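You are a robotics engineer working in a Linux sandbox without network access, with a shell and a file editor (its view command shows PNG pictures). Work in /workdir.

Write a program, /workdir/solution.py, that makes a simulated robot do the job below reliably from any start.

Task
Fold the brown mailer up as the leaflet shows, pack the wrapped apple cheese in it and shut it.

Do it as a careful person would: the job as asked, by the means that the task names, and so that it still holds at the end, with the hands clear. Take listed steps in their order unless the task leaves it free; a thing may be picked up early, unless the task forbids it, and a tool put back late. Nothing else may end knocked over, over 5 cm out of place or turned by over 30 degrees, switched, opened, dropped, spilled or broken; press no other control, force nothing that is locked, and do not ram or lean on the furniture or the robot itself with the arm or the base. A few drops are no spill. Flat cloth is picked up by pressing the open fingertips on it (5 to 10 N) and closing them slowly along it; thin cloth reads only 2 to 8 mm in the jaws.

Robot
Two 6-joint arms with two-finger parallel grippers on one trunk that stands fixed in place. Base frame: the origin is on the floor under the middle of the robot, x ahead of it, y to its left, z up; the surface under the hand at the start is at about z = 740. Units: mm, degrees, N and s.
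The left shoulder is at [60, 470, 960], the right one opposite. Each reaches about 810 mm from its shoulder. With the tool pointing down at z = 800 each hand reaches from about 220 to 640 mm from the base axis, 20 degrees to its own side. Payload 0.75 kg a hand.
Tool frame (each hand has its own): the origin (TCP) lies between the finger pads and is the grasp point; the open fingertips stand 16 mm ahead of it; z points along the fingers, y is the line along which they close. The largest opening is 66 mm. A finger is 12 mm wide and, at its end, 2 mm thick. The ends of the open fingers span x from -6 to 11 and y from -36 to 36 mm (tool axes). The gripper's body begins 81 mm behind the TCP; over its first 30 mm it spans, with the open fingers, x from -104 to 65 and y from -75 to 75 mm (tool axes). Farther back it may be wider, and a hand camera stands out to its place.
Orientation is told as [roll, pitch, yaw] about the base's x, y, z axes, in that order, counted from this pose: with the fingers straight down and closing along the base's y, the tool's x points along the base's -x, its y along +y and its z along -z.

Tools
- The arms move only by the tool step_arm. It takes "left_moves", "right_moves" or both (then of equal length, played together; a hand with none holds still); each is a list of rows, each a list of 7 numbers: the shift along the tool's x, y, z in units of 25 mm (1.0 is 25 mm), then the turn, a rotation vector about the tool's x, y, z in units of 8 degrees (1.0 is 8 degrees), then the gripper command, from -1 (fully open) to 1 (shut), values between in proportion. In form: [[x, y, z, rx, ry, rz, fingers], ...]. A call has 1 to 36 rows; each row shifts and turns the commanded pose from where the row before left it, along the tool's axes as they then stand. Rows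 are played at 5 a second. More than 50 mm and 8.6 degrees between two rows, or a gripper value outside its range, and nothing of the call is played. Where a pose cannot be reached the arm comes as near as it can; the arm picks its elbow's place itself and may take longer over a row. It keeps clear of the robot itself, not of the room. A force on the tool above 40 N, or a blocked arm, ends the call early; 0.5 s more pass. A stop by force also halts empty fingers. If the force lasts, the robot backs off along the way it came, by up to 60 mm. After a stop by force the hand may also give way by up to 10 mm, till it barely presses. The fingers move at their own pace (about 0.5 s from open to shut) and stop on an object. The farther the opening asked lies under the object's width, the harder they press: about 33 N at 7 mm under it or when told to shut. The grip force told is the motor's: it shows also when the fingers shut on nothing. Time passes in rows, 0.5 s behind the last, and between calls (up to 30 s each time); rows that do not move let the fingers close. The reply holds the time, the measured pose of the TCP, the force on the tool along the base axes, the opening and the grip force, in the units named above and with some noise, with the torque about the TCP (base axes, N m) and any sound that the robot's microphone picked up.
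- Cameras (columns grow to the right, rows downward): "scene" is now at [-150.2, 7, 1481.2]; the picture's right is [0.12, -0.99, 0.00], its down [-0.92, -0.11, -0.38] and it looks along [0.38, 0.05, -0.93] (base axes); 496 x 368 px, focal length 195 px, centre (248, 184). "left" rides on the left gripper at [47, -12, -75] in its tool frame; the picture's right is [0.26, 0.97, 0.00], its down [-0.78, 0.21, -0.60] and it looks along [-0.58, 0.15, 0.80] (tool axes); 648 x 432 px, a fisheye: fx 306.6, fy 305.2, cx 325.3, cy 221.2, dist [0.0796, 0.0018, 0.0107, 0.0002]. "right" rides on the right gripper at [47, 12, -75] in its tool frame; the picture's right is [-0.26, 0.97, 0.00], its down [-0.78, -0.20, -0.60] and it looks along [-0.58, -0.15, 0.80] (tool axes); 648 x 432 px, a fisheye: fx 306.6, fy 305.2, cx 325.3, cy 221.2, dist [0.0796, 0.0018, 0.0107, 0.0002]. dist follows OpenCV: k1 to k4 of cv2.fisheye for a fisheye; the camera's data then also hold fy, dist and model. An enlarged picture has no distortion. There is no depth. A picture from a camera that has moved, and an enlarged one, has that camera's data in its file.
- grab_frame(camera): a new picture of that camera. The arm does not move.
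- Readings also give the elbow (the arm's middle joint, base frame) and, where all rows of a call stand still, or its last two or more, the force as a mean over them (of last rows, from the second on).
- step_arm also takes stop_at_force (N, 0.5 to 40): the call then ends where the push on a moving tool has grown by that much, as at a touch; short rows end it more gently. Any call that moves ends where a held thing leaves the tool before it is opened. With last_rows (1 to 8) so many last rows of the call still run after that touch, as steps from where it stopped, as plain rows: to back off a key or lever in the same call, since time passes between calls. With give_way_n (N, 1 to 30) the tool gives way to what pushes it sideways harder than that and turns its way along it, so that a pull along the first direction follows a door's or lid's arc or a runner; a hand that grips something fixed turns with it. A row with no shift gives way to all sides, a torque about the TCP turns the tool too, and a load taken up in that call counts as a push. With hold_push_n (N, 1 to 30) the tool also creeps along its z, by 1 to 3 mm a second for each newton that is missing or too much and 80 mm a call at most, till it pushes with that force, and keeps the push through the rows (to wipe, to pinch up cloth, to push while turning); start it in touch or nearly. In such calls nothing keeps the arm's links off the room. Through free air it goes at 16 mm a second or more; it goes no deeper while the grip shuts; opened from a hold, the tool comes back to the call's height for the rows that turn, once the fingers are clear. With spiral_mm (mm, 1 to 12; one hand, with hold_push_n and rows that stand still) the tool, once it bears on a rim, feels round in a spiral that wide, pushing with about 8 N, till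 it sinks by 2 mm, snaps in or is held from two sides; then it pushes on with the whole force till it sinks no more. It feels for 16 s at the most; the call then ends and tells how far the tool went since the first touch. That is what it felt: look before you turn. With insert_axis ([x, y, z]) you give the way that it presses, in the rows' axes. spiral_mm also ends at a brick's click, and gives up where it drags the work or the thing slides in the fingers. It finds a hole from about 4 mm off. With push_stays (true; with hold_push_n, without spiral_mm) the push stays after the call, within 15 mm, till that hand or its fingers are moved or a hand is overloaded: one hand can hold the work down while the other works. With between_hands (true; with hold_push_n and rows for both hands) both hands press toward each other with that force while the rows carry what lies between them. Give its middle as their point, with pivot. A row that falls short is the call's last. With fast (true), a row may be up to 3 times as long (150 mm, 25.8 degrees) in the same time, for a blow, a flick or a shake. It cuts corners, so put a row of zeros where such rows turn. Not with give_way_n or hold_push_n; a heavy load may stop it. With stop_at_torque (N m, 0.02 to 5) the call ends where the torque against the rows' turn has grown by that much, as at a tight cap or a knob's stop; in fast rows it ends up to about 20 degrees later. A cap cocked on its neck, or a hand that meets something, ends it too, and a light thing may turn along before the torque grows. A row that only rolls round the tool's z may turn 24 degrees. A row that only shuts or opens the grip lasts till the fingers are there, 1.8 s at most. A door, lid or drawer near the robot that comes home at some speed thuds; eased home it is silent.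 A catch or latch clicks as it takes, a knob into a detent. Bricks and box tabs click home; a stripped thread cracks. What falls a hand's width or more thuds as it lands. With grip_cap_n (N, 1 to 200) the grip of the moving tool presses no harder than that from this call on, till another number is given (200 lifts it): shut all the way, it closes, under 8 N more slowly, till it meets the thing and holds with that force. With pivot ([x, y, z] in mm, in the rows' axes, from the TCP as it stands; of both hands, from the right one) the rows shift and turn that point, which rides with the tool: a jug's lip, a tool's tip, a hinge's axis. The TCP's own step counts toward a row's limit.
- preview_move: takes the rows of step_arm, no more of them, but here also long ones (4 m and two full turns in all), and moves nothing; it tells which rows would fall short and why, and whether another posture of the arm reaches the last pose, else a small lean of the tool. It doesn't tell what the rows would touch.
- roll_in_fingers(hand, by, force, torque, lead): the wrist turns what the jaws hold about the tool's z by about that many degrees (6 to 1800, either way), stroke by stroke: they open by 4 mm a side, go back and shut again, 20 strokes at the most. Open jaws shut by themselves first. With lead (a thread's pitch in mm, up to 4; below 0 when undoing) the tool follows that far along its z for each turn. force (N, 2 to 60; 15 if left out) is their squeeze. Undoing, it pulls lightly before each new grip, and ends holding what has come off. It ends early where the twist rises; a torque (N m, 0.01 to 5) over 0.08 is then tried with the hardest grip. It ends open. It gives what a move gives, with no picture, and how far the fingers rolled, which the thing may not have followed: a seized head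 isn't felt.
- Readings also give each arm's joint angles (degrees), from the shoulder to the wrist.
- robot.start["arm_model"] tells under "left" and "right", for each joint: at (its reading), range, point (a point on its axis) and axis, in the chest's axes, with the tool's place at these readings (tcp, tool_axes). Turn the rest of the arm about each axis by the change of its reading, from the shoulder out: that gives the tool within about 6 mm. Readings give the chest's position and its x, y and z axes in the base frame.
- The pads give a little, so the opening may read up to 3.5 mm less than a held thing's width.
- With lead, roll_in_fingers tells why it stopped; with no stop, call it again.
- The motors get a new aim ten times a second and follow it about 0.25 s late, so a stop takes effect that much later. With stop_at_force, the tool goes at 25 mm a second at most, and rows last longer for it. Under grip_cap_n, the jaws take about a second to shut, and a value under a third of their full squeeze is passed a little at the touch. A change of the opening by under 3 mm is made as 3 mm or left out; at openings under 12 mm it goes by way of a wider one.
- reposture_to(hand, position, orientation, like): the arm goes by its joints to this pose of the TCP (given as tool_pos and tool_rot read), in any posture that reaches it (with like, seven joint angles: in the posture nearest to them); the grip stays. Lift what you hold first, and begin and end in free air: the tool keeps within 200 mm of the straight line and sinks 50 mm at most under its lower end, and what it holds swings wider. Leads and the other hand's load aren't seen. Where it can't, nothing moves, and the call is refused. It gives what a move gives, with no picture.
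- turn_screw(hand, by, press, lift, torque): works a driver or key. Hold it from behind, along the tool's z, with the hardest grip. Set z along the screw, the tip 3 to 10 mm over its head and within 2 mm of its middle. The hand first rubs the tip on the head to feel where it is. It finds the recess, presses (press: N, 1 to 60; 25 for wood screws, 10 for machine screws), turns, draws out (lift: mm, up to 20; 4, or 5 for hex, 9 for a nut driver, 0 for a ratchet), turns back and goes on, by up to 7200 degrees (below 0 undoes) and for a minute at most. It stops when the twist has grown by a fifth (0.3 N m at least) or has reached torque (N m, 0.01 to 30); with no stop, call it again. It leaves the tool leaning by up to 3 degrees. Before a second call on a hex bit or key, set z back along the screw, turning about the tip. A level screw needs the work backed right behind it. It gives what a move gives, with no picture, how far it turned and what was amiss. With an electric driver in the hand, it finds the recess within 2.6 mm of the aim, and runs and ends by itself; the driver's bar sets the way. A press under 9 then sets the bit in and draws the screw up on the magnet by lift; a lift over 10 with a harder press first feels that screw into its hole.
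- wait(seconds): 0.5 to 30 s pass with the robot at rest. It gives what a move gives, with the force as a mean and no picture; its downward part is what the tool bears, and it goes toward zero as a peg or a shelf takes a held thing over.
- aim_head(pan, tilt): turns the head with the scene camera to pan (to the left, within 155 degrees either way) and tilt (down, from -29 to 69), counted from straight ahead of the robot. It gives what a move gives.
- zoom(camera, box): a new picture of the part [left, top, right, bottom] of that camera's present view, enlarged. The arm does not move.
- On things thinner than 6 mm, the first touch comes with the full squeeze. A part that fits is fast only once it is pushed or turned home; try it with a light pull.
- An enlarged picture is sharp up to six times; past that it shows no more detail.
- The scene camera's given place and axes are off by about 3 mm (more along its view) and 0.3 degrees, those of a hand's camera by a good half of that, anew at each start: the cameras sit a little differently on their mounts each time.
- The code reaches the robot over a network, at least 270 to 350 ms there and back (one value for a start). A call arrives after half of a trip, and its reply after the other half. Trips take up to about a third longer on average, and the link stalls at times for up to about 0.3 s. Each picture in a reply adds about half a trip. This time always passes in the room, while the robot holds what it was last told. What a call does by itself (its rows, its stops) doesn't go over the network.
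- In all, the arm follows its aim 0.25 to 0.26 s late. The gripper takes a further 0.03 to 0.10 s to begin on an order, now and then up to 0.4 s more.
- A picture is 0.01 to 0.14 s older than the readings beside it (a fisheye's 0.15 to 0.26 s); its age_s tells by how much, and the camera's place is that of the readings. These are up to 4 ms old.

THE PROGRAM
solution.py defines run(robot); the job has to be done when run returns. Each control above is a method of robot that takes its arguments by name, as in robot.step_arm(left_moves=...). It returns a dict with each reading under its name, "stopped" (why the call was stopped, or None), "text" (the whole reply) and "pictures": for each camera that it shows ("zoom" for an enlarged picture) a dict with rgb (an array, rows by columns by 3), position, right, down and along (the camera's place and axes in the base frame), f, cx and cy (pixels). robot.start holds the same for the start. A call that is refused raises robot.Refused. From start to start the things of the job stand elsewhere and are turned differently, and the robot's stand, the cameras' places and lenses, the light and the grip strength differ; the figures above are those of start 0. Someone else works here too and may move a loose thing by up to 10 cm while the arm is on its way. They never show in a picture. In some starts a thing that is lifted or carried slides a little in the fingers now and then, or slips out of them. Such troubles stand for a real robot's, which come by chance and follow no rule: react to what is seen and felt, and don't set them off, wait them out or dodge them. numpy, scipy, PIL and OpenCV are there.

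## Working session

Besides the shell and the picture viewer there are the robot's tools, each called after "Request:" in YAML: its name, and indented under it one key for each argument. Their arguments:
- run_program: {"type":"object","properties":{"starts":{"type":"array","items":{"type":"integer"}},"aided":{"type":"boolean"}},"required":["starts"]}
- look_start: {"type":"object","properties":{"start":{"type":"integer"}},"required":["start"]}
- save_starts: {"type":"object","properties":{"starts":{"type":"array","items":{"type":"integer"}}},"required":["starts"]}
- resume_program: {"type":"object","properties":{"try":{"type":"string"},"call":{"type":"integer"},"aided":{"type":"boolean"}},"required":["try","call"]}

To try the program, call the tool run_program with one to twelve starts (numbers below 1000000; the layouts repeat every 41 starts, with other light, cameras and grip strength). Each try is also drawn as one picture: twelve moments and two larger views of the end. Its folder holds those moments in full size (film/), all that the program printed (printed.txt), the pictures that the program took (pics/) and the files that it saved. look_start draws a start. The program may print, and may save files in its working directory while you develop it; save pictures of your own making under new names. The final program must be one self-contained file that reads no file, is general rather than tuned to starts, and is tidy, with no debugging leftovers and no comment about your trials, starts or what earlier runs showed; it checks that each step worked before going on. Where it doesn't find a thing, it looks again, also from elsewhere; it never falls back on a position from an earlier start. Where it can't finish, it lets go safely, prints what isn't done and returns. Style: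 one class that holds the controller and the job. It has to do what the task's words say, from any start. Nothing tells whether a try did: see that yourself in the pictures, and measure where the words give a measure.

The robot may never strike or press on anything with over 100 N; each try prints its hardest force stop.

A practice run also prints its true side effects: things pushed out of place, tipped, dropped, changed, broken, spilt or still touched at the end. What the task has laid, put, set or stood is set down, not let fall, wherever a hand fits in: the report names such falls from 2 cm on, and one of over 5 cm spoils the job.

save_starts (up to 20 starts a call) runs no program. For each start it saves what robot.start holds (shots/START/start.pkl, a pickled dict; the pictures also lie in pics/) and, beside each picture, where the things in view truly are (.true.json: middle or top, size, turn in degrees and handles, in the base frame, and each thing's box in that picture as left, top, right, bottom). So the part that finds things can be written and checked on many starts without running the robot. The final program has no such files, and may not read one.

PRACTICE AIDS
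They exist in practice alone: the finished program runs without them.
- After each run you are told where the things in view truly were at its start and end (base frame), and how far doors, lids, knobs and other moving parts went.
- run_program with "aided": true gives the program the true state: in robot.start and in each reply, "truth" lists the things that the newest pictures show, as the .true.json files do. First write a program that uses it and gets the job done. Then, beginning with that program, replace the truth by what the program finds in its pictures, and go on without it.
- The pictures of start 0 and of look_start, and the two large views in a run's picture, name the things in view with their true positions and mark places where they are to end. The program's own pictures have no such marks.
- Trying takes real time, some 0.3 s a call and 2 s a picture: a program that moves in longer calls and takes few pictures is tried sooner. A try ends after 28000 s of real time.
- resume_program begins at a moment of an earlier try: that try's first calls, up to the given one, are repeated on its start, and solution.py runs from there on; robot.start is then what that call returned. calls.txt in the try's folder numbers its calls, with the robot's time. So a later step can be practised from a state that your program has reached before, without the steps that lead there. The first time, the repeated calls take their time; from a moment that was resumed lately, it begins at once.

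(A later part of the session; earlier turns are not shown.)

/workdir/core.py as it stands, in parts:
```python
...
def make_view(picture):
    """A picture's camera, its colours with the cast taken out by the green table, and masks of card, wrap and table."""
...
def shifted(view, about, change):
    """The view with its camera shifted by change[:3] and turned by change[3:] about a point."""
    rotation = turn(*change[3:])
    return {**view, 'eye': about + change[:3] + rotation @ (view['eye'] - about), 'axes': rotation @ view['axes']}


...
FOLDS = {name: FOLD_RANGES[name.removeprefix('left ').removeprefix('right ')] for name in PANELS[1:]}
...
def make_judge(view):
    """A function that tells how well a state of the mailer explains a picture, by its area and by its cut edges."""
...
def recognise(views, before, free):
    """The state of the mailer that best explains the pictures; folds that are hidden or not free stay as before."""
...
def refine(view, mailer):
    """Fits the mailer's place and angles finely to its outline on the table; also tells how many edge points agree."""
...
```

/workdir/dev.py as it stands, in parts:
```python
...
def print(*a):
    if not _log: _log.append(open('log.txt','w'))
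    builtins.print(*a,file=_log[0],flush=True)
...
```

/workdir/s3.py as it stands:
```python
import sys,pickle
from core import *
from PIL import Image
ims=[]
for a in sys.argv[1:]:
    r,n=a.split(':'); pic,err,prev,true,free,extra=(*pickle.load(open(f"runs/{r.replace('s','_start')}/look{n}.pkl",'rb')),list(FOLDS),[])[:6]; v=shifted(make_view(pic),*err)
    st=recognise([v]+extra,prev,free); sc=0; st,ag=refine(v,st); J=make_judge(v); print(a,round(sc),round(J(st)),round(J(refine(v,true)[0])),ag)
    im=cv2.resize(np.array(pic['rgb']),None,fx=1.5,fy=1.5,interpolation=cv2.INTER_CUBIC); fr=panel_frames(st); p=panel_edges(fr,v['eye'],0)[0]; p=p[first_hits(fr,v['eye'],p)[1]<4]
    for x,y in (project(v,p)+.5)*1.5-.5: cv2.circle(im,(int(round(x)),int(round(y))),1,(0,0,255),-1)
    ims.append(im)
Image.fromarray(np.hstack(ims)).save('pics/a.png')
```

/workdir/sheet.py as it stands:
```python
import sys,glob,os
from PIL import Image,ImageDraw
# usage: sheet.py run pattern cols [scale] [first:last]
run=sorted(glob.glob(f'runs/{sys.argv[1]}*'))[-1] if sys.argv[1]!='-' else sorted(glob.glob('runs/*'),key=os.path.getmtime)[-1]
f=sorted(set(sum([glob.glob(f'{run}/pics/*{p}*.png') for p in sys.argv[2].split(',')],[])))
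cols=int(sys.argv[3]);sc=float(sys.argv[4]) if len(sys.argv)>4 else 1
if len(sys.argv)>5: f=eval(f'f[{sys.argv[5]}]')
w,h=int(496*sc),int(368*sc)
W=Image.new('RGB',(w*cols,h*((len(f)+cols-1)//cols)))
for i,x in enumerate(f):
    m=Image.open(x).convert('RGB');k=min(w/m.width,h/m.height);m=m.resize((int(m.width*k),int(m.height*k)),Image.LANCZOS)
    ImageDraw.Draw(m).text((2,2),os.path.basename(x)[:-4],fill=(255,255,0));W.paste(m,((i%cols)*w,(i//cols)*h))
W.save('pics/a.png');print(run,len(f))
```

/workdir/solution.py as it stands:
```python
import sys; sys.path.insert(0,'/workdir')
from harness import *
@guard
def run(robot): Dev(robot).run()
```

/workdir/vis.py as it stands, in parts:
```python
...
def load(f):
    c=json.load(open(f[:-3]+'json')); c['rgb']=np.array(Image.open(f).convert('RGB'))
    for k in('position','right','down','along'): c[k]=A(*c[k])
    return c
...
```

Request:
run_program:
  starts: [3,5,9,17]
  aided: true

```text
start 3: the program ran to its end; ended at 934 s after 455 calls; force stops 0; side effects: none; picture: runs/069_start3/film.png
truly, at the start (base frame, mm): brown mailer middle [316.0, 167.0, 741.0], turned -109.0 degrees; wrapped apple cheese middle [363.0, -175.0, 756.0], turned -94.0 degrees; brown mailer inside top [320.0, 166.0, 743.0], turned -109.0 degrees; brown mailer left outer wall middle [358.0, 290.0, 741.0], turned to 0.0 degrees (shut 90.0, open 0.0); brown mailer left wall top middle [370.0, 323.0, 741.0], turned to 0.0 degrees (shut 90.0, open 0.0); brown mailer left inner wall middle [381.0, 356.0, 741.0], turned to 0.0 degrees (shut 90.0, open 0.0); brown mailer left back ear middle [443.0, 253.0, 741.0], turned to 0.0 degrees (shut 90.0, open 0.0); brown mailer left front ear middle [269.0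, 313.0, 741.0], turned to -0.0 degrees (shut 90.0, open 0.0); brown mailer back wall middle [404.0, 137.0, 741.0], turned to -0.0 degrees (shut 90.0, open 0.0); brown mailer left lid wing middle [527.0, 211.0, 741.0], turned to 0.0 degrees (shut 90.0, open 0.0); brown mailer front wall middle [228.0, 198.0, 741.0], turned to 0.0 degrees (shut 90.0, open 0.0); brown mailer right inner wall middle [251.0, -21.0, 741.0], turned to 0.0 degrees (shut 90.0, open 0.0); brown mailer right wall top middle [262.0, 12.0, 741.0], turned to 0.0 degrees (shut 90.0, open 0.0); brown mailer right outer wall middle [273.0, 45.0, 741.0], turned to 0.0 degrees (shut 90.0, open 0.0); brown mailer lid middle [490.0, 107.0, 741.0], turned to 0.0 degrees (shut 90.0, open 0.0); brown mailer right back ear middle [362.0, 22.0, 741.0], turned to 0.0 degrees (shut 90.0, open 0.0)
truly, at the end (base frame, mm): brown mailer middle [392.0, 2.0, 742.0], turned -90.0 degrees; wrapped apple cheese middle [591.0, -312.0, 756.0], turned -90.0 degrees; brown mailer inside top [396.0, 2.0, 743.0], turned -90.0 degrees; brown mailer left inner wall middle [392.0, 198.0, 754.0], turned to 23.8 degrees (shut 90.0, open 0.0); brown mailer right inner wall middle [391.0, -196.0, 751.0], turned to 16.3 degrees (shut 90.0, open 0.0); brown mailer left wall top middle [392.0, 167.0, 742.0], turned to -0.9 degrees (shut 90.0, open 0.0); brown mailer right wall top middle [391.0, -163.0, 742.0], turned to 1.2 degrees (shut 90.0, open 0.0); brown mailer left lid wing middle [490.0, 112.0, 860.0], turned to -0.8 degrees (shut 90.0, open 0.0); brown mailer right lid wing middle [488.0, -109.0, 861.0], turned to 0.1 degrees (shut 90.0, open 0.0); brown mailer left front ear middle [344.0, 119.0, 773.0], turned to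 37.1 degrees (shut 90.0, open 0.0); brown mailer left outer wall middle [392.0, 132.0, 742.0], turned to 0.7 degrees (shut 90.0, open 0.0); brown mailer right outer wall middle [391.0, -128.0, 742.0], turned to -0.5 degrees (shut 90.0, open 0.0); brown mailer right back ear middle [470.0, -119.0, 768.0], turned to -19.8 degrees (shut 90.0, open 0.0); brown mailer left back ear middle [435.0, 96.0, 778.0], turned to 90.1 degrees (shut 90.0, open 0.0); brown mailer right front ear middle [309.0, -114.0, 770.0], turned to -40.7 degrees (shut 90.0, open 0.0); brown mailer lid middle [489.0, 2.0, 859.0], turned to -1.7 degrees (shut 90.0, open 0.0)
truly, parts that move: brown mailer left outer wall turns from 90 (shut) to 0 (open) degrees: 0 at the start, -0.4 to 7.3 on the way, 0.7 at the end; brown mailer left wall top turns from 90 (shut) to 0 (open) degrees: 0 at the start, -3.2 to 0.2 on the way, -0.9 at the end; brown mailer left inner wall turns from 90 (shut) to 0 (open) degrees: 0 at the start, 0 to 63.3 on the way, 23.8 at the end; brown mailer left back ear turns from 90 (shut) to 0 (open) degrees: 0 at the start, -47.6 to 155 on the way, 90.1 at the end; brown mailer left front ear turns from 90 (shut) to 0 (open) degrees: -0 at the start, -67.5 to 66.5 on the way, 37.1 at the end; brown mailer back wall turns from 90 (shut) to 0 (open) degrees: -0 at the start, -0.1 to 153 on the way, 73.9 at the end; brown mailer left lid wing turns from 90 (shut) to 0 (open) degrees: 0 at the start, -2.7 to 1.1 on the way, -0.8 at the end; brown mailer front wall turns from 90 (shut) to 0 (open) degrees: 0 at the start, 0 to 158.9 on the way, 84.3 at the end

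start 5: the program ran to its end; ended at 1164 s after 526 calls; force stops 0; side effects: none; picture: runs/069_start5/film.png
truly, at the start (base frame, mm): brown mailer middle [306.0, 289.0, 741.0], turned -80.0 degrees; wrapped apple cheese middle [296.0, -134.0, 756.0], turned -100.0 degrees; brown mailer inside top [310.0, 289.0, 743.0], turned -80.0 degrees; brown mailer right inner wall middle [341.0, 92.0, 741.0], turned to 0.0 degrees (shut 90.0, open 0.0); brown mailer right wall top middle [335.0, 126.0, 741.0], turned to 0.0 degrees (shut 90.0, open 0.0); brown mailer right front ear middle [237.0, 152.0, 741.0], turned to -0.0 degrees (shut 90.0, open 0.0); brown mailer right outer wall middle [329.0, 160.0, 741.0], turned to 0.0 degrees (shut 90.0, open 0.0); brown mailer left outer wall middle [284.0, 417.0, 741.0], turned to 0.0 degrees (shut 90.0, open 0.0); brown mailer left back ear middle [376.0, 425.0, 741.0], turned to 0.0 degrees (shut 90.0, open 0.0); brown mailer back wall middle [398.0, 305.0, 741.0], turned to -0.0 degrees (shut 90.0, open 0.0); brown mailer left wall top middle [278.0, 451.0, 741.0], turned to 0.0 degrees (shut 90.0, open 0.0); brown mailer left inner wall middle [272.0, 485.0, 741.0], turned to 0.0 degrees (shut 90.0, open 0.0); brown mailer left front ear middle [195.0, 393.0, 741.0], turned to -0.0 degrees (shut 90.0, open 0.0); brown mailer front wall middle [215.0, 273.0, 741.0], turned to 0.0 degrees (shut 90.0, open 0.0); brown mailer left lid wing middle [470.0, 429.0, 741.0], turned to 0.0 degrees (shut 90.0, open 0.0); brown mailer lid middle [488.0, 320.0, 741.0], turned to 0.0 degrees (shut 90.0, open 0.0)
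truly, at the end (base frame, mm): brown mailer middle [396.0, 12.0, 741.0], turned -90.0 degrees; wrapped apple cheese middle [396.0, 7.0, 759.0], turned 1.0 degrees; brown mailer left wall top middle [395.0, 107.0, 805.0], turned to 80.8 degrees (shut 90.0, open 0.0); brown mailer right wall top middle [396.0, -83.0, 805.0], turned to 80.5 degrees (shut 90.0, open 0.0); brown mailer left outer wall middle [395.0, 111.0, 773.0], turned to 89.6 degrees (shut 90.0, open 0.0); brown mailer right outer wall middle [396.0, -86.0, 773.0], turned to 89.6 degrees (shut 90.0, open 0.0); brown mailer left inner wall middle [395.0, 104.0, 775.0], turned to 98.5 degrees (shut 90.0, open 0.0); brown mailer left front ear middle [360.0, 107.0, 772.0], turned to 89.5 degrees (shut 90.0, open 0.0); brown mailer right inner wall middle [396.0, -79.0, 775.0], turned to 98.8 degrees (shut 90.0, open 0.0); brown mailer right front ear middle [362.0, -83.0, 772.0], turned to 89.5 degrees (shut 90.0, open 0.0); brown mailer right back ear middle [430.0, -83.0, 771.0], turned to 89.6 degrees (shut 90.0, open 0.0); brown mailer left back ear middle [428.0, 108.0, 771.0], turned to 89.6 degrees (shut 90.0, open 0.0); brown mailer left lid wing middle [395.0, 100.0, 779.0], turned to 89.0 degrees (shut 90.0, open 0.0); brown mailer right lid wing middle [396.0, -75.0, 779.0], turned to 89.0 degrees (shut 90.0, open 0.0); brown mailer lid middle [396.0, 12.0, 802.0], turned to 91.0 degrees (shut 90.0, open 0.0); brown mailer tuck flap middle [337.0, 12.0, 772.0], turned to 88.6 degrees (shut 90.0, open 0.0)
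truly, parts that move: brown mailer right inner wall turns from 90 (shut) to 0 (open) degrees: 0 at the start, 0 to 109.7 on the way, 98.8 at the end; brown mailer right wall top turns from 90 (shut) to 0 (open) degrees: 0 at the start, -4.5 to 96.2 on the way, 80.5 at the end; brown mailer right front ear turns from 90 (shut) to 0 (open) degrees: -0 at the start, -57.3 to 149 on the way, 89.5 at the end; brown mailer right outer wall turns from 90 (shut) to 0 (open) degrees: 0 at the start, -0.8 to 90.4 on the way, 89.6 at the end; brown mailer left outer wall turns from 90 (shut) to 0 (open) degrees: 0 at the start, -0.6 to 89.9 on the way, 89.6 at the end; brown mailer left back ear turns from 90 (shut) to 0 (open) degrees: 0 at the start, -47.2 to 153 on the way, 89.6 at the end; brown mailer back wall turns from 90 (shut) to 0 (open) degrees: -0 at the start, -0 to 152.8 on the way, 91.1 at the end; brown mailer left wall top turns from 90 (shut) to 0 (open) degrees: 0 at the start, -0.5 to 98.9 on the way, 80.8 at the end

start 9: the program ran to its end; ended at 1164 s after 559 calls; force stops 0; side effects: none; picture: runs/069_start9/film.png
truly, at the start (base frame, mm): brown mailer middle [398.0, 308.0, 741.0], turned -79.0 degrees; wrapped apple cheese middle [420.0, -70.0, 756.0], turned -90.0 degrees; brown mailer inside top [402.0, 309.0, 743.0], turned -79.0 degrees; brown mailer right front ear middle [332.0, 170.0, 741.0], turned to -0.0 degrees (shut 90.0, open 0.0); brown mailer left outer wall middle [372.0, 435.0, 741.0], turned to 0.0 degrees (shut 90.0, open 0.0); brown mailer left front ear middle [284.0, 410.0, 741.0], turned to -0.0 degrees (shut 90.0, open 0.0); brown mailer left wall top middle [366.0, 470.0, 741.0], turned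 to 0.0 degrees (shut 90.0, open 0.0); brown mailer right inner wall middle [437.0, 113.0, 741.0], turned to 0.0 degrees (shut 90.0, open 0.0); brown mailer front wall middle [307.0, 290.0, 741.0], turned to 0.0 degrees (shut 90.0, open 0.0); brown mailer left inner wall middle [359.0, 503.0, 741.0], turned to 0.0 degrees (shut 90.0, open 0.0); brown mailer right wall top middle [431.0, 146.0, 741.0], turned to 0.0 degrees (shut 90.0, open 0.0); brown mailer left back ear middle [464.0, 446.0, 741.0], turned to 0.0 degrees (shut 90.0, open 0.0); brown mailer right outer wall middle [424.0, 181.0, 741.0], turned to 0.0 degrees (shut 90.0, open 0.0); brown mailer back wall middle [489.0, 326.0, 741.0], turned to -0.0 degrees (shut 90.0, open 0.0); brown mailer left lid wing middle [558.0, 453.0, 741.0], turned to 0.0 degrees (shut 90.0, open 0.0); brown mailer lid middle [579.0, 344.0, 741.0], turned to 0.0 degrees (shut 90.0, open 0.0)
truly, at the end (base frame, mm): brown mailer middle [392.0, 192.0, 741.0], turned -127.0 degrees; wrapped apple cheese middle [414.0, 17.0, 756.0], turned -3.0 degrees; brown mailer inside top [395.0, 189.0, 743.0], turned -127.0 degrees; brown mailer left wall top middle [450.0, 267.0, 805.0], turned to 80.7 degrees (shut 90.0, open 0.0); brown mailer left front ear middle [423.0, 288.0, 772.0], turned to 89.5 degrees (shut 90.0, open 0.0); brown mailer left inner wall middle [448.0, 264.0, 775.0], turned to 98.6 degrees (shut 90.0, open 0.0); brown mailer left outer wall middle [452.0, 270.0, 773.0], turned to 89.6 degrees (shut 90.0, open 0.0); brown mailer left lid wing middle [505.0, 244.0, 865.0], turned to 0.2 degrees (shut 90.0, open 0.0); brown mailer front wall middle [343.0, 229.0, 773.0], turned to 89.4 degrees (shut 90.0, open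 0.0); brown mailer lid middle [438.0, 156.0, 864.0], turned to 1.5 degrees (shut 90.0, open 0.0); brown mailer left back ear middle [476.0, 247.0, 771.0], turned to 89.6 degrees (shut 90.0, open 0.0); brown mailer tuck flap middle [435.0, 159.0, 952.0], turned to 0.2 degrees (shut 90.0, open 0.0); brown mailer back wall middle [441.0, 155.0, 773.0], turned to 90.9 degrees (shut 90.0, open 0.0); brown mailer right wall top middle [334.0, 116.0, 805.0], turned to 81.5 degrees (shut 90.0, open 0.0); brown mailer right front ear middle [307.0, 137.0, 772.0], turned to 89.5 degrees (shut 90.0, open 0.0); brown mailer right inner wall middle [337.0, 119.0, 775.0], turned to 97.8 degrees (shut 90.0, open 0.0)
truly, parts that move: brown mailer right front ear turns from 90 (shut) to 0 (open) degrees: -0 at the start, -67.6 to 146.7 on the way, 89.5 at the end; brown mailer left outer wall turns from 90 (shut) to 0 (open) degrees: 0 at the start, -0.5 to 90.1 on the way, 89.6 at the end; brown mailer left front ear turns from 90 (shut) to 0 (open) degrees: -0 at the start, -64.1 to 149.6 on the way, 89.5 at the end; brown mailer left wall top turns from 90 (shut) to 0 (open) degrees: 0 at the start, -3.3 to 100.8 on the way, 80.7 at the end; brown mailer right inner wall turns from 90 (shut) to 0 (open) degrees: 0 at the start, 0 to 110.2 on the way, 97.8 at the end; brown mailer front wall turns from 90 (shut) to 0 (open) degrees: 0 at the start, 0 to 157.7 on the way, 89.4 at the end; brown mailer left inner wall turns from 90 (shut) to 0 (open) degrees: 0 at the start, 0 to 106.5 on the way, 98.6 at the end; brown mailer right wall top turns from 90 (shut) to 0 (open) degrees: 0 at the start, -0.4 to 104.1 on the way, 81.5 at the end

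start 17: the program ran to its end; ended at 1309 s after 596 calls; force stops 1, the hardest at 42 N; side effects: none; picture: runs/069_start17/film.png
truly, at the start (base frame, mm): brown mailer middle [264.0, 281.0, 741.0], turned -109.0 degrees; wrapped apple cheese middle [310.0, -78.0, 756.0], turned -96.0 degrees; brown mailer inside top [268.0, 280.0, 743.0], turned -109.0 degrees; brown mailer right inner wall middle [200.0, 93.0, 741.0], turned to 0.0 degrees (shut 90.0, open 0.0); brown mailer left outer wall middle [307.0, 404.0, 741.0], turned to 0.0 degrees (shut 90.0, open 0.0); brown mailer right back ear middle [311.0, 135.0, 741.0], turned to 0.0 degrees (shut 90.0, open 0.0); brown mailer right wall top middle [211.0, 125.0, 741.0], turned to 0.0 degrees (shut 90.0, open 0.0); brown mailer left wall top middle [318.0, 437.0, 741.0], turned to 0.0 degrees (shut 90.0, open 0.0); brown mailer left back ear middle [391.0, 367.0, 741.0], turned to 0.0 degrees (shut 90.0, open 0.0); brown mailer right lid wing middle [404.0, 116.0, 741.0], turned to 0.0 degrees (shut 90.0, open 0.0); brown mailer left inner wall middle [329.0, 469.0, 741.0], turned to 0.0 degrees (shut 90.0, open 0.0); brown mailer left front ear middle [218.0, 426.0, 741.0], turned to -0.0 degrees (shut 90.0, open 0.0); brown mailer right outer wall middle [222.0, 158.0, 741.0], turned to 0.0 degrees (shut 90.0, open 0.0); brown mailer back wall middle [353.0, 251.0, 741.0], turned to -0.0 degrees (shut 90.0, open 0.0); brown mailer front wall middle [177.0, 311.0, 741.0], turned to 0.0 degrees (shut 90.0, open 0.0); brown mailer left lid wing middle [476.0, 325.0, 741.0], turned to 0.0 degrees (shut 90.0, open 0.0)
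truly, at the end (base frame, mm): brown mailer middle [402.0, 2.0, 741.0], turned -89.0 degrees; wrapped apple cheese middle [402.0, 5.0, 759.0], turned 2.0 degrees; brown mailer left wall top middle [400.0, 97.0, 805.0], turned to 81.1 degrees (shut 90.0, open 0.0); brown mailer right wall top middle [404.0, -93.0, 805.0], turned to 84.1 degrees (shut 90.0, open 0.0); brown mailer left outer wall middle [400.0, 101.0, 773.0], turned to 89.6 degrees (shut 90.0, open 0.0); brown mailer right outer wall middle [405.0, -96.0, 773.0], turned to 89.6 degrees (shut 90.0, open 0.0); brown mailer left inner wall middle [400.0, 94.0, 775.0], turned to 98.2 degrees (shut 90.0, open 0.0); brown mailer left front ear middle [365.0, 97.0, 772.0], turned to 89.5 degrees (shut 90.0, open 0.0); brown mailer left back ear middle [433.0, 98.0, 771.0], turned to 89.6 degrees (shut 90.0, open 0.0); brown mailer left lid wing middle [400.0, 90.0, 779.0], turned to 89.0 degrees (shut 90.0, open 0.0); brown mailer right inner wall middle [404.0, -90.0, 774.0], turned to 96.3 degrees (shut 90.0, open 0.0); brown mailer right front ear middle [370.0, -94.0, 772.0], turned to 89.5 degrees (shut 90.0, open 0.0); brown mailer right lid wing middle [404.0, -86.0, 779.0], turned to 87.9 degrees (shut 90.0, open 0.0); brown mailer lid middle [402.0, 2.0, 802.0], turned to 91.0 degrees (shut 90.0, open 0.0); brown mailer tuck flap middle [343.0, 1.0, 772.0], turned to 88.6 degrees (shut 90.0, open 0.0); brown mailer front wall middle [340.0, 1.0, 773.0], turned to 89.2 degrees (shut 90.0, open 0.0)
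truly, parts that move: brown mailer right inner wall turns from 90 (shut) to 0 (open) degrees: 0 at the start, 0 to 108.9 on the way, 96.3 at the end; brown mailer left outer wall turns from 90 (shut) to 0 (open) degrees: 0 at the start, -0.6 to 89.9 on the way, 89.6 at the end; brown mailer right back ear turns from 90 (shut) to 0 (open) degrees: 0 at the start, -44.8 to 157.1 on the way, 89.5 at the end; brown mailer right wall top turns from 90 (shut) to 0 (open) degrees: 0 at the start, -2.4 to 108.3 on the way, 84.1 at the end; brown mailer left wall top turns from 90 (shut) to 0 (open) degrees: 0 at the start, -0.4 to 94.8 on the way, 81.1 at the end; brown mailer left back ear turns from 90 (shut) to 0 (open) degrees: 0 at the start, -43.2 to 161.2 on the way, 89.6 at the end; brown mailer right lid wing turns from 90 (shut) to 0 (open) degrees: 0 at the start, 0 to 88.7 on the way, 87.9 at the end; brown mailer left inner wall turns from 90 (shut) to 0 (open) degrees: 0 at the start, 0 to 106.5 on the way, 98.2 at the end
```

```bash
cd /workdir; sh v.sh - 110 | grep -v '^get_ready\|^place_blank\|^calibrate:  | #' | sed -E 's/sight (left|right) True \[[^]]*\] \[[^]]*\];//; s/! [0-9]+ \[heard: click, click\];/CLICK/' | cut -c1-260
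```

```text
#### runs/069_start17
clear_cheese:  seen hand 83 2.1; cheese 76.6 102 597.9, -241.6, 0.2; #32 264,277,-19
crease_inner_wall R: Rin=18 | #117 303,38,-2
crease_inner_wall L: Lin=21 | #135 303,38,-2
crease_back_ear: LbE=21 | #151 302,38,-3
raise_back_wall: LbE=2 b=43 | #173 307,42,-4
shift_mailer: b=39 | #193 396,4,1
crease_front_wall: f=20 | #211 398,2,0
overbend_front_wall: f=94 LfE=-37 RfE=-38 | #241 402,7,0
overbend_back_wall: ! 251 stopped in row 4 (right hand): FORCE at 42 N; overbend back wall : stopped in row 4 (right hand): FORCE at 42 N;  | #271 370,20,12
shift_mailer:  | #289 399,-3,2
overbend_back_wall: LbE=-21 b=91 RbE=-24 | #316 397,-1,3
fold_ears L: LbE=94 b=80 f=89 LfE=83 | #358 398,0,4
fold_ears R: RfE=86 RbE=92 | cheese 78.9 95 522.5, -234.3, -12.5; #397 399,-3,3
clear_cheese: seen hand 87 4.7; cheese 77.3 100 595.3, -243.9, -0.4;  | #419 398,-3,3
fold_side_wall R: Rtop=60 Rout=31 | MISREAD 449 {right top: 60>44, right inner: 16>32}; CLICK Rin=99 b=88 RfE=90 Rtop=80 Rout=90 | #469 402,0,3
fold_side_wall L: Lout=31 Ltop=47 | CLICK Lin=98 LbE=90 LfE=90 Lout=90 Ltop=81 | #518 404,2,3
pack_cheese: seen hand 86 2.1;  | #536 397,0,2
fold_wings: RW=86 LW=86 lid=30 | #555 397,-1,1
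crease_tuck: lid=37 tuck=48 | #571 402,-1,2
shut_lid: ! 584 stopped in row 6 (left hand): the held thing left the tool; Rtop=84 lid=91 tuck=89 | #596 402,0,2
 The mailer is folded and shut, with the cheese in it.;
#### runs/069_start3
clear_cheese:  seen hand 89 1.1; cheese 79.0 106 592.3, -315.0, -0.2; #32 315,164,-19
crease_inner_wall R: Rin=6 | #131 311,46,-2
crease_inner_wall R: Rin=15 | MISREAD 146 {right inner: 15>2}; #149 311,46,-3
crease_inner_wall L: Lin=15 | MISREAD 161 {left inner: 15>1}; #164 310,43,-2
crease_inner_wall L: Lin=31 | #180 310,42,-2
crease_back_ear: LbE=20 | #195 310,41,-3
raise_back_wall: LbE=0 b=43 | #216 312,44,-4
shift_mailer: b=39 | #233 387,6,0
crease_front_wall: f=21 | #251 386,7,0
overbend_front_wall: f=95 LfE=-38 RfE=-41 | #282 388,8,0
overbend_back_wall: LbE=-26 b=92 RbE=-26 | #309 388,9,0
fold_ears L: Lin=27 LbE=38 LfE=33 | #340 394,7,-1
fold_ears L:  | #367 401,3,-2
fold_ears L:  | #392 409,1,-4
fold_ears L: LbE=90 b=81 LfE=37 | #425 415,-1,-6
shift_mailer: b=74 f=84 RbE=-20 | #444 391,-1,0
 Not done: fold ears and all that follows it (it failed again and again).;
#### runs/069_start5
clear_cheese:  seen hand 86 2.0; #32 303,285,10
crease_inner_wall R: Rin=15 | #111 303,32,0
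crease_inner_wall L: Lin=21 | #126 302,33,0
crease_back_ear: LbE=20 | #141 300,34,0
raise_back_wall: LbE=3 b=42 | #164 302,36,0
shift_mailer: b=38 | #183 395,3,1
crease_front_wall: f=15 | #201 394,4,1
overbend_front_wall: f=92 RfE=-32 LfE=-32 | #231 397,8,1
overbend_back_wall: LbE=-25 b=92 RbE=-26 | #258 395,9,1
fold_ears L: LbE=89 b=81 f=87 LfE=84 | #300 395,10,1
fold_ears R: RfE=86 RbE=90 | #342 396,9,1
fold_side_wall R: Rtop=53 Rout=30 | CLICK Rin=99 b=88 RfE=90 Rtop=80 Rout=90 | #395 394,8,2
fold_side_wall L: Lout=30 Ltop=55 | CLICK Lin=98 LfE=90 Lout=90 Ltop=81 | #453 392,12,1
pack_cheese: seen hand 53 7.7;  | #472 389,10,0
fold_wings: LW=85 lid=28 RW=85 | #489 390,9,1
crease_tuck: lid=35 tuck=50 | #503 392,9,0
shut_lid: LW=89 lid=91 RW=89 tuck=89 | #526 392,10,0
 The mailer is folded and shut, with the cheese in it.;
#### runs/069_start9
clear_cheese:  seen hand 93 4.4; #30 395,314,12
crease_inner_wall R: Rin=19 | #118 305,32,2
crease_inner_wall L: Lin=15 | #133 304,30,2
crease_back_ear: LbE=19 | #148 303,31,2
raise_back_wall: LbE=3 b=42 | #170 304,34,2
shift_mailer: b=38 | #188 398,2,0
crease_front_wall: ! 197 ["left hand out of reach, approached as far as the arm can: row 1 (row 1: the arm cant take that pose fr;  | #206 404,-1,-1
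crease_front_wall: f=14 | #222 408,-2,-2
overbend_front_wall: f=94 RfE=-38 LfE=-36 | #254 410,0,-2
overbend_back_wall: LbE=-28 b=93 RbE=-28 | #281 409,0,-2
fold_ears L: LbE=87 b=82 f=84 LfE=87 | #323 410,2,-2
fold_ears R: RfE=85 RbE=91 | cheese 78.7 99 516.0, -219.2, -11.6; #363 410,2,-3
clear_cheese: seen hand 88 3.1;  | #382 409,2,-3
fold_side_wall R: Rtop=58 Rout=30 | ! 416 stopped in row 9 (right hand): the held thing left the tool; ! 421 stopped in row 9 (right hand): the held thing left the tool; CLICK Rin=98 b=88 f=88 RfE=
fold_side_wall L: Lout=29 Ltop=56 | CLICK Lin=99 Lout=90 Ltop=81 | #495 406,4,-3
pack_cheese: seen hand 92 1.2; seen mailer 51.6; seen mailer 51.6; seen mailer 51.6; seen mailer 51.6; seen mailer 51.6; seen mailer 51.6; seen mailer 51.6;  | MISREAD 515 {front: 89>56, left wing: 0>15, x: 391>403, y: 1
clear_cheese: clear cheese : the right hand cannot reach [413. 25. 866.];  | MISREAD 530 {front: 89>57, back: 91>97, x: 391>403, y: 198>187}; #533 403,187,-37
clear_cheese: clear cheese : the right hand cannot reach [413. 25. 866.];  | MISREAD 545 {front: 89>58, back: 91>97, x: 391>402, y: 198>188}; #548 402,188,-37
 Not done: clear cheese and all that follows it (it failed again and again).;
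```

```bash
cd /workdir && sed -n '/>> pack_cheese/,/== pack/p' runs/069_start9/log.txt | grep -v 'seen mailer' | cut -c1-130; sed -n '496,516p' runs/069_start9/calls.txt | tr '\n' ';'; echo; grep -B3 -A2 '! 197' runs/069_start9/log.txt | cut -c1-260; sed -n '/>> overbend_back/,/== overbend_back/p' runs/069_start17/log.txt | head -8 | cut -c1-200; sed -n '242,252p' runs/069_start17/calls.txt | tr '\n' ';'; cat runs/069_start9/printed.txt | head -5 | cut -c1-300; ls runs/069_start9/film; python3 sheet.py 069_start9 zoom 3 1 -- 2>/dev/null; ls runs/069_start9/pics | grep 'png' | tail -32 | tr '\n' ' '
```

```text
>> pack_cheese
  seen hand 92 1.2
508 r tip [ 31.1 -10.3  54. ] err [ 4.4  9.6 19. ] F [-4.3 -4.7 11.8] w 54.7 [-22.8 -10.6  44.4]
509 r tip [ 34.2 -16.9  51.9] err [ 7.7 15.8 33.3] F [ -8.9 -11.   23. ] w 54.7 [-19.5 -17.7  41.5]
   ang 515 {Rfront ear: 90, Louter: 90, Lfront ear: 90, Ltop: 81, Rinner: 98, front: 89, Linner: 99, Rtop: 82, Lback ear: 90, Rout
   MISREAD 515 {'front': '89>56', 'left wing': '0>15', 'x': '391>403', 'y': '198>187'}
  seen cheese 63.7 71 {'x': 412.4, 'y': 22.5, 'heading': -92.8}
== pack_cheese: call 518 t 1102.4 403.3 186.7 -37.1
496 1027.9 s step_arm;497 1029.0 s step_arm;498 1030.0 s step_arm;499 1031.0 s step_arm;500 1031.3 s grab_frame;501 1032.7 s step_arm;502 1033.7 s step_arm;503 1034.8 s step_arm;504 1035.8 s step_arm;505 1037.4 s step_arm;506 1039.9 s step_arm;507 1043.7 s step_arm;508 1048.7 s step_arm;509 1050.8 s step_arm;510 1052.6 s step_arm;511 1056.0 s step_arm;512 1057.7 s step_arm;513 1061.5 s step_arm;514 1061.8 s zoom;515 1092.2 s zoom;516 1099.7 s grab_frame;
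194 l tip [-65.4  77.4   1.6] err [ 0.9 -0.3  0.5] F [-1.  -0.2 26. ] w 65.6 [-130.9   77.4   -0.9] 0.0
195 l tip [-66.1  77.3   1.7] err [ 6.  -0.1  0.5] F [ 0.3  1.3 23. ] w 53.7 [-119.7   77.5   -0.8] 8.4
196 l tip [-67.4  77.7   2. ] err [ 8.4  0.5 -1.1] F [ 0.4  1.9 16.6] w 33.7 [-100.9   77.7    5.8] 0.1
   ! 197 ["left hand out of reach, approached as far as the arm can: row 1 (row 1: the arm can't take that pose from this posture; short by 0.0 mm and 3.0 degrees)"]
   ang 203 {Rinner: 19, Linner: 16, Lback ear: 2, back: 38} [406.0, -9.0, 742.0] -2.0 0
== crease_front_wall: call 206 t 381.2 404.1 -1.3 -1.4
>> overbend_back_wall
   ! 251 stopped in row 4 (right hand): the force on the tool passed its limit at 42 N (the readings are from after the stop); the commanded pose is now the measured one
overbend back wall was cut short: stopped in row 4 (right hand): the force on the tool passed its limit at 42 N (the readings are from after the stop); the commanded pose is now the measured one
   ang 268 {Rinner: 15, Lback ear: 2, Linner: 20, Lfront ear: -37, back: 42, front: 94, Rfront ear: -38} [371.0, 22.0, 742.0] 12.0 0
== overbend_back_wall: call 271 t 544.9 370.4 20.3 12.3
>> overbend_back_wall
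299 l tip [94.9 70.7 82.6] err [-1.3 -1.4 -0.2] F [ 1.3  0.2 -5.6] w 0.0 [94.9 70.7 82.6] 25.8
300 l tip [51.7 71.2 77.6] err [-4.4 -1.2 -6.8] F [12.2 -1.7 -7.1] w 0.0 [51.7 71.2 77.6] 25.9
242 494.4 s step_arm;243 495.5 s step_arm;244 496.8 s step_arm;245 497.9 s step_arm;246 498.9 s step_arm;247 500.3 s step_arm;248 501.9 s step_arm;249 505.2 s step_arm;250 507.7 s step_arm;251 509.8 s step_arm;252 510.9 s reposture_to;00_0s.png
01_37s.png
02_75s.png
03_136s.png
04_226s.png
05_337s.png
06_477s.png
07_575s.png
08_692s.png
09_890s.png
10_1092s.png
11_1164s.png
310_zoom.png 352_zoom.png 353_scene.png 354_zoom.png 393_zoom.png 394_scene.png 395_zoom.png 398_right.png 410_scene.png 411_zoom.png 412_zoom.png 413_scene.png 414_zoom.png 447_zoom.png 468_zoom.png 469_scene.png 470_zoom.png 502_zoom.png 529_zoom.png 530_scene.png 531_zoom.png 537_right.png 551_zoom.png 552_zoom.png 554_scene.png 555_zoom.png 568_zoom.png 569_scene.png 570_zoom.png 583_zoom.png 584_scene.png 585_zoom.png 
```

```bash
cd /workdir && export OMP_NUM_THREADS=1; sed -n '/>> crease_inner_wall/,/>> crease_back/p' runs/069_start3/log.txt | grep tip | cut -c1-100; python3 s3.py 069s3:161; python3 - <<'E'
import pickle
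from core import *
pic,err,prev,true,free,extra=pickle.load(open('runs/069_start3/look161.pkl','rb')); v=shifted(make_view(pic),*err); J=make_judge(v)
st=refine(v,recognise([v],prev,free))[0]
for k in('left inner','right inner'): print(k,[(a,round(J({**st,k:a},False)-J(st,False)),round(J({**st,k:a})-J(st))) for a in range(0,30,3)])
E
```

```text
120 r tip [ -3.1 171.    1.4] err [0.4 0.3 0.5] F [ 3.   0.6 26.7] w 65.7 [ -2.7 236.6  -1.1] 0.1
121 r tip [ -2.6 172.7   1.1] err [ 0.8 -0.6  0.2] F [ 1.3 -0.3 28.9] w 64.0 [ -2.3 236.7  -1.4] 8.5
122 r tip [ -2.5 172.6   1.7] err [0.2 2.8 0. ] F [-2.5 -4.4 20.4] w 58.0 [ -2.5 230.3   8.1] 8.8
123 r tip [ -3.8 178.    2.3] err [-1.1  3.3 -7.6] F [-0.8 -2.2 10.3] w 33.0 [ -3.7 201.7  25.4] 0.0
138 r tip [ -3.6 171.2   1.2] err [0.7 0.8 0.2] F [ 2.4  1.  25.8] w 65.1 [ -3.1 236.2  -1.3] 0.0
139 r tip [ -3.7 174.6   1.2] err [0.5 1.2 0.2] F [ 0.2 -0.9 22.3] w 57.3 [ -3.3 231.8  -1.2] 8.2
140 r tip [ -3.6 174.    1.6] err [0.2 0.6 0.3] F [-4.5 -8.3 23.8] w 57.1 [ -3.5 230.7   8.5] 8.2
141 r tip [ -3.1 172.4   3.2] err [0.7 2.1 1.8] F [-3.7 -8.3 24.5] w 56.9 [ -3.2 212.8  43.2] 10.2
153 l tip [ -2.4 170.6   3.4] err [-0.1 -0.2 -0.3] F [ 1.4  1.7 25.8] w 65.3 [ -2.1 235.8   0.9] 0.1
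154 l tip [ -2.2 170.6   3.5] err [-0.4 -4.4 -0.2] F [ 2.5 -2.5 22.5] w 56.7 [ -2.1 227.3   0.9] 8.9
155 l tip [ -1.6 170.2   4.4] err [ 0.7 -0.5  0.8] F [-5.9  6.2 23.1] w 56.5 [ -1.6 226.3  11.1] 8.6
156 l tip [ -2.  168.3   6.1] err [ 0.  -2.3  2.4] F [-4.5  6.3 25.5] w 56.3 [ -2.  208.2  45.7] 8.2
169 l tip [  3.5 165.6   3.6] err [ 0.3 -0.5 -0.4] F [-6.6  7.9 22.4] w 65.3 [  3.9 230.8   1.3] 0.0
170 l tip [  4.  165.8   3.9] err [ 0.6 -4.3 -0.1] F [-3.4  3.1 20.3] w 56.9 [  4.4 222.7   1.6] 8.3
171 l tip [  3.2 166.    3.9] err [-0.8 -0.  -0. ] F [-4.7  7.  21.9] w 56.5 [  3.3 222.1  10.9] 9.5
172 l tip [  3.4 165.5   5.2] err [-0.7 -1.   0.6] F [-5.4  7.3 24.9] w 54.6 [  3.2 204.1  43.9] 7.7
069s3:161 0 6135 6140 0.7604790419161677
left inner [(0, 0, -1), (3, -2, -2), (6, -7, -7), (9, -17, -16), (12, -22, -25), (15, -29, -43), (18, -34, -61), (21, -38, -77), (24, -44, -92), (27, -48, -104)]
right inner [(0, -1, -5), (3, 0, 0), (6, -3, -3), (9, -7, -7), (12, -14, -17), (15, -19, -34), (18, -26, -58), (21, -36, -82), (24, -47, -108), (27, -58, -140)]
```

View /workdir/pics/a.png

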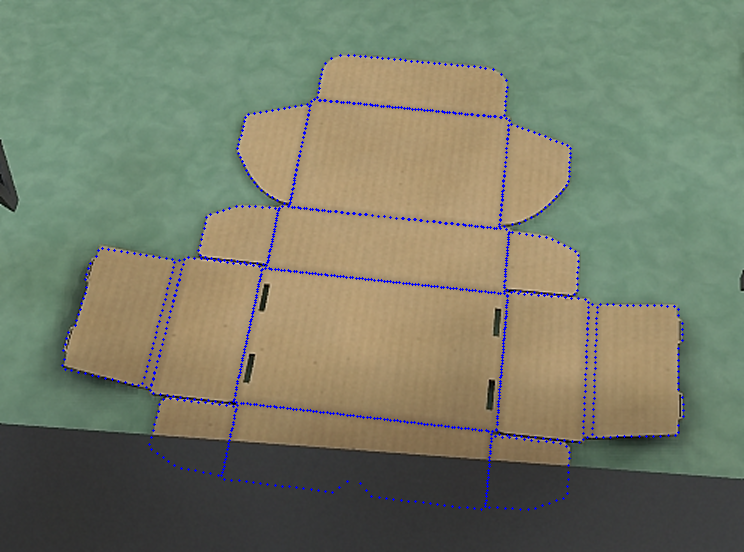

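```bash
cd /workdir && export OMP_NUM_THREADS=1; cat > t.py <<'E'
import pickle,glob,re
from core import *
from multiprocessing import Pool
def one(f):
    pic,err,prev,true,free,extra=(*pickle.load(open(f,'rb')),list(FOLDS),[])[:6]
    if true['back']>10 or true['right inner']<3: return ''
    v=shifted(make_view(pic),*err); out=f[5:-4].replace('_start','s').replace('/look',':')
    for fr,p in ((free,prev),(['left inner','right inner','left back ear'],{k:prev.get(k,0) for k in('x','y','heading','left inner','right inner','left back ear')})):
        st=refine(v,recognise([v],p,fr))[0]
        out+=' | '+' '.join(f"{true[h+' inner']:.0f}>{st[h+' outer']:.0f},{st[h+' top']:.0f},{st[h+' inner']:.0f}" for h in('left','right'))+f" {true['left back ear']:.0f}>{st['left back ear']:.0f}"
    return out+'\n'
F=sorted(glob.glob('runs/069_*/look1[0-9][0-9].pkl')+glob.glob('runs/067_*/look1[2-6][0-9].pkl'))
print(''.join(Pool(2).map(one,F)))
E
python3 t.py
```

```text
067s12:123 | 0>1,0,0 15>0,-1,17 0>1 | 0>1,0,0 15>1,0,12 0>1
067s12:138 | 18>2,0,15 15>2,0,12 0>1 | 18>2,1,14 15>2,0,13 0>2
067s12:156 | 18>2,0,15 15>2,0,14 16>17 | 18>1,0,15 15>2,0,12 16>15
067s29:134 | 0>1,-0,-0 21>-0,-0,22 0>1 | 0>0,-0,-0 21>-0,-0,22 0>1
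067s29:152 | 21>1,0,18 21>-0,0,21 0>1 | 21>0,-0,22 21>0,0,21 0>1
067s29:169 | 21>1,0,18 21>-0,0,21 21>22 | 21>1,0,19 21>-0,0,21 21>21
069s17:114 | 0>1,0,0 18>1,0,17 0>1 | 0>1,0,0 18>1,-0,18 0>1
069s17:132 | 21>2,0,19 18>2,0,16 0>1 | 21>1,0,19 18>1,-0,19 0>2
069s17:148 | 21>1,-0,19 18>2,-0,16 21>20 | 21>1,0,18 18>1,0,16 21>19
069s3:128 | 0>0,0,0 6>1,1,1 0>1 | 0>0,0,0 6>1,1,1 0>1
069s3:146 | 0>0,-0,-0 15>2,5,2 0>1 | 0>0,0,0 15>0,0,14 0>1
069s3:161 | 15>2,6,1 15>2,6,4 0>1 | 15>1,0,13 15>0,-0,15 0>1
069s3:177 | 31>0,6,24 15>2,6,5 0>1 | 31>1,0,29 15>0,-0,14 0>1
069s3:192 | 31>0,7,24 15>1,6,5 20>19 | 31>0,1,25 15>-0,-1,16 20>18
069s5:108 | 0>1,0,0 15>1,-0,15 0>1 | 0>1,0,0 15>1,-0,14 0>1
069s5:123 | 21>2,0,18 15>2,-0,15 0>1 | 21>1,0,18 15>1,-0,15 0>1
069s5:138 | 21>2,0,17 15>2,-1,14 20>20 | 21>1,0,18 15>1,-0,14 20>18
069s9:115 | 0>1,-0,-0 19>-0,-0,20 0>1 | 0>0,-0,-0 19>0,0,16 0>1
069s9:130 | 15>1,1,10 19>-0,-1,20 0>1 | 15>1,0,12 19>0,-0,20 0>1
069s9:145 | 15>2,1,10 19>0,-1,20 19>20 | 15>1,0,10 19>0,-0,20 19>16
```

```bash
cd /workdir && sed -n '/>> fold_ears/,$p' runs/069_start3/log.txt | grep 'tip\|>>' | head -24 | cut -d'w' -f1 | sed 's/  */ /g'; echo; sed -n '/>> fold_ears/,$p' runs/069_start5/log.txt | grep 'tip\|>>' | head -14 | cut -d'w' -f1 | sed 's/  */ /g'
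```

```text
>> fold_ears 1
317 l tip [ 75.3 133.9 15.8] err [-1.4 -1. -2. ] F [10.6 -4.6 -6. ] 
318 l tip [ 52.3 135.4 15.3] err [-3.5 -1.9 -2.6] F [10.2 -1.6 -5.7] 
319 l tip [ 28.4 124.5 15.8] err [-7.7 -4.7 -2.2] F [ 8.1 -2.7 -6. ] 
320 l tip [ 23.5 112. 20. ] err [ 0.1 -0.2 0.7] F [ 8. 0.6 -6.3] 
321 l tip [ 40. 113.2 23.2] err [18.5 22.7 2.6] F [-3.1 20.5 10.8] 
322 l tip [ 40.4 112.8 23.9] err [18.9 22.3 3.3] F [-2.7 19.7 10.6] 
326 l tip [-81.4 131.8 19.3] err [1.6 0.5 0.3] F [-4.2 2.4 4.7] 
327 l tip [-57.7 140. 18.5] err [5.5 2.5 0.5] F [-5.8 1.8 4. ] 
328 l tip [-37.5 133.8 19.3] err [5.1 0.7 1.4] F [-3.2 2.4 -1.4] 
329 l tip [-24.3 116.9 17.4] err [ 1.2 -0.9 0.6] F [-5.1 5. 3.2] 
330 l tip [-11.7 115.4 9.4] err [ 6.4 16.1 -5.1] F [-10.8 23.3 13.2] 
331 l tip [-10.7 116. 8.8] err [ 7.4 16.7 -5.6] F [-10.7 21.3 11.4] 
>> fold_ears 1
348 l tip [ 27.8 122.6 16.8] err [-2.3 -0.7 -1.6] F [ 8.2 -1.8 -6.1] 
349 l tip [ 25.9 110.6 20.3] err [4.6 5.9 0.5] F [ 7.4 1.8 -3. ] 
350 l tip [ 46.3 115.5 21.1] err [23.5 31.1 0.3] F [-7.4 24.8 12.9] 
351 l tip [ 47.3 114.3 22. ] err [24.4 30. 1.2] F [-6. 25.1 12.6] 
355 l tip [-33.3 127.8 18.2] err [1.2 0.1 0.5] F [-4.8 3.8 3.5] 
356 l tip [-20.9 113.6 14.4] err [ 0.5 3.5 -1.5] F [-9. 10.8 7.5] 
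357 l tip [ -9. 115. 7.] err [ 8.9 21.3 -6.8] F [-12. 25.4 12.9] 
358 l tip [ -7.8 114.5 7.6] err [10. 20.7 -6.2] F [-10.4 24.7 11.5] 
>> fold_ears 1
373 l tip [ 27.4 122.3 17.2] err [-2.7 -0.8 -1.2] F [ 7.1 -3.5 -6.1] 

>> fold_ears 1
267 l tip [ 73.8 133.7 17.9] err [-1.7 -1.4 -0.3] F [ 9.9 -4.3 -5.1] 
268 l tip [ 50.8 134.3 17.2] err [-4.2 -3. -0.6] F [ 8.9 -2.5 -5.6] 
269 l tip [ 28. 123.4 17. ] err [-7.6 -5.6 -1. ] F [ 7.4 -1.4 -5.7] 
270 l tip [ 15.3 105.5 19.6] err [-7.8 -6.5 0.2] F [ 6.8 -2.4 -6.4] 
271 l tip [15.6 84.3 22.7] err [-5.1 -5.7 2. ] F [-1.5 2.4 -2.8] 
272 l tip [27.3 67.8 24.1] err [-0.4 -4.3 2.7] F [-4.6 7. 4.1] 
273 l tip [31.9 65.6 23.4] err [ 1.3 -2.7 2.1] F [-4.4 6.5 4.3] 
274 l tip [35.9 62. 24. ] err [ 2.2 -2.8 3. ] F [-6.4 6.4 3.6] 
275 l tip [38.9 61.1 22.5] err [ 1.8 -0.7 1.9] F [-4.4 5.9 4.6] 
276 l tip [42.2 57.7 21.8] err [ 1.4 -1.4 1.7] F [-5.8 5.5 3.8] 
277 l tip [42.6 57.2 22.3] err [ 1.7 -1.8 2.1] F [-5.5 4.8 3.6] 
281 l tip [-78.8 133.2 19.4] err [1.8 0.4 1. ] F [-4.9 2.2 3.1] 
282 l tip [-56.4 140.2 18.6] err [4.5 2.6 0.7] F [-5.3 1.8 4.2] 
```

```bash
cd /workdir && export OMP_NUM_THREADS=1; sed -n 1,40p col.py | cut -c1-220; M=12 python3 dr.py 388 "{'left inner':31,'right inner':20,'back':92,'front':95,'left front ear':-38,'right front ear':-40,'left back ear':-26,'right back ear':-26}" 388 | head -2 | cut -c1-400; python3 - <<'E'
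from PIL import Image
import glob
F=sorted(glob.glob('runs/069_start3/film/*')); print(F[-5:])
E
```

```text
"""approximate clearance checker (dev)"""
from core import *
from scipy.spatial import cKDTree
from scipy.ndimage import distance_transform_edt
DT=[distance_transform_edt(s==0)/2 for s in STENCILS]
def box(x,y,z,h=6):
    g=np.stack(np.meshgrid(*[np.linspace(a,b,2+int(abs(b-a)/h)) for a,b in(x,y,z)],indexing='ij'),-1)
    m=np.ones(g.shape[:3],bool); m[1:-1,1:-1,1:-1]=0; return g[m]
def parts(side,w):
    P={}
    for f in(1,-1):
        pts=[box((-6-.3*d,6+.3*d),(f*w/2,f*(w/2+2+.4*min(d,72))),(16-d,16-d),4) for d in np.arange(0,92,3.)]
        pts=np.concatenate(pts); n=f*side
        P[f'tip{n:+d}']=pts[pts[:,2]>0]; P[f'fin{n:+d}']=pts[pts[:,2]<=0]
    P['rail']=np.r_[box((-18,18),(-75,75),(-77,-97)),box((-32,32),(-45,45),(-77,-111))]
    P['d405']=np.r_[box((-104,-58),(-22,22),(-81,-125)),box((-60,-30),(-12,12),(-100,-125))]
    P['eye']=box((38,65),(-12*side-9,-12*side+9),(-68,-100))
    P['body']=box((-32,32),(-32,32),(-111,-235),8)
    return P
def cloud(side,p,R,w,q=None):
    P={k:p+v@R.T for k,v in parts(side,w).items()}
    q=arm_joints(side,p,R) if q is None else q
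    if q is not None:
        o=arm_chain(side,q)[2]; a,b=o[2],o[3]; u=(b-a)/300; v=np.cross(u,(0,0,1)); v/=np.linalg.norm(v); n=np.cross(u,v)
        P['arm']=np.array([a+u*t+28*(v*np.cos(k)+n*np.sin(k)) for t in range(0,301,15) for k in np.arange(0,6.28,.6)])
    return P
def clear(poses,mailer,lim=8,skip=('tip',)):
    """poses: side->(point,axes,opening)"""
    C={s:cloud(s,*v) for s,v in poses.items()}; out={}
    A,O=panel_frames(mailer)
    for s,P in C.items():
        for k,pts in P.items():
            n=HAND[s][0]+'.'+k
            if not k.startswith(skip):
                out[n,'table']=pts[:,2].min()-TABLE
                for i,name in enumerate(PANELS):
                    l=(pts-O[i])@A[i]; c=np.clip(np.round((l[:,:2]+STENCIL_ORIGIN)*2),0,vec(*STENCIL_SIZE)-1).astype(int)
                    out[n,name]=np.hypot(DT[i][c[:,0],c[:,1]],l[:,2]).min()-HALF
            out[n,'plate']=np.hypot(np.maximum(pts[:,0]-180,0),np.maximum(abs(pts[:,2]-814)-19,0)).min()
    if len(C)==2:
fold_ears (1,) 161 rows q5min [17. 31.] |q4,q6|max [147. 115.] r.rail/right wing 10@18-144; l.rail/left inner -1@48-128; l.rail/left wing 9@48-48; l.d405/left wing 1@60-68
fold_ears (-1,) 161 rows q5min [31. 17.] |q4,q6|max [149. 115.] l.eye/left inner 5@20-142; r.rail/right inner 4@50-128; r.d405/right wing 2@60-68; r.eye/plate 9@90-92
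['runs/069_start3/film/07_460s.png', 'runs/069_start3/film/08_557s.png', 'runs/069_start3/film/09_699s.png', 'runs/069_start3/film/10_813s.png', 'runs/069_start3/film/11_934s.png']Exception ignored on flushing sys.stdout:
BrokenPipeError: [Errno 32] Broken pipe
```

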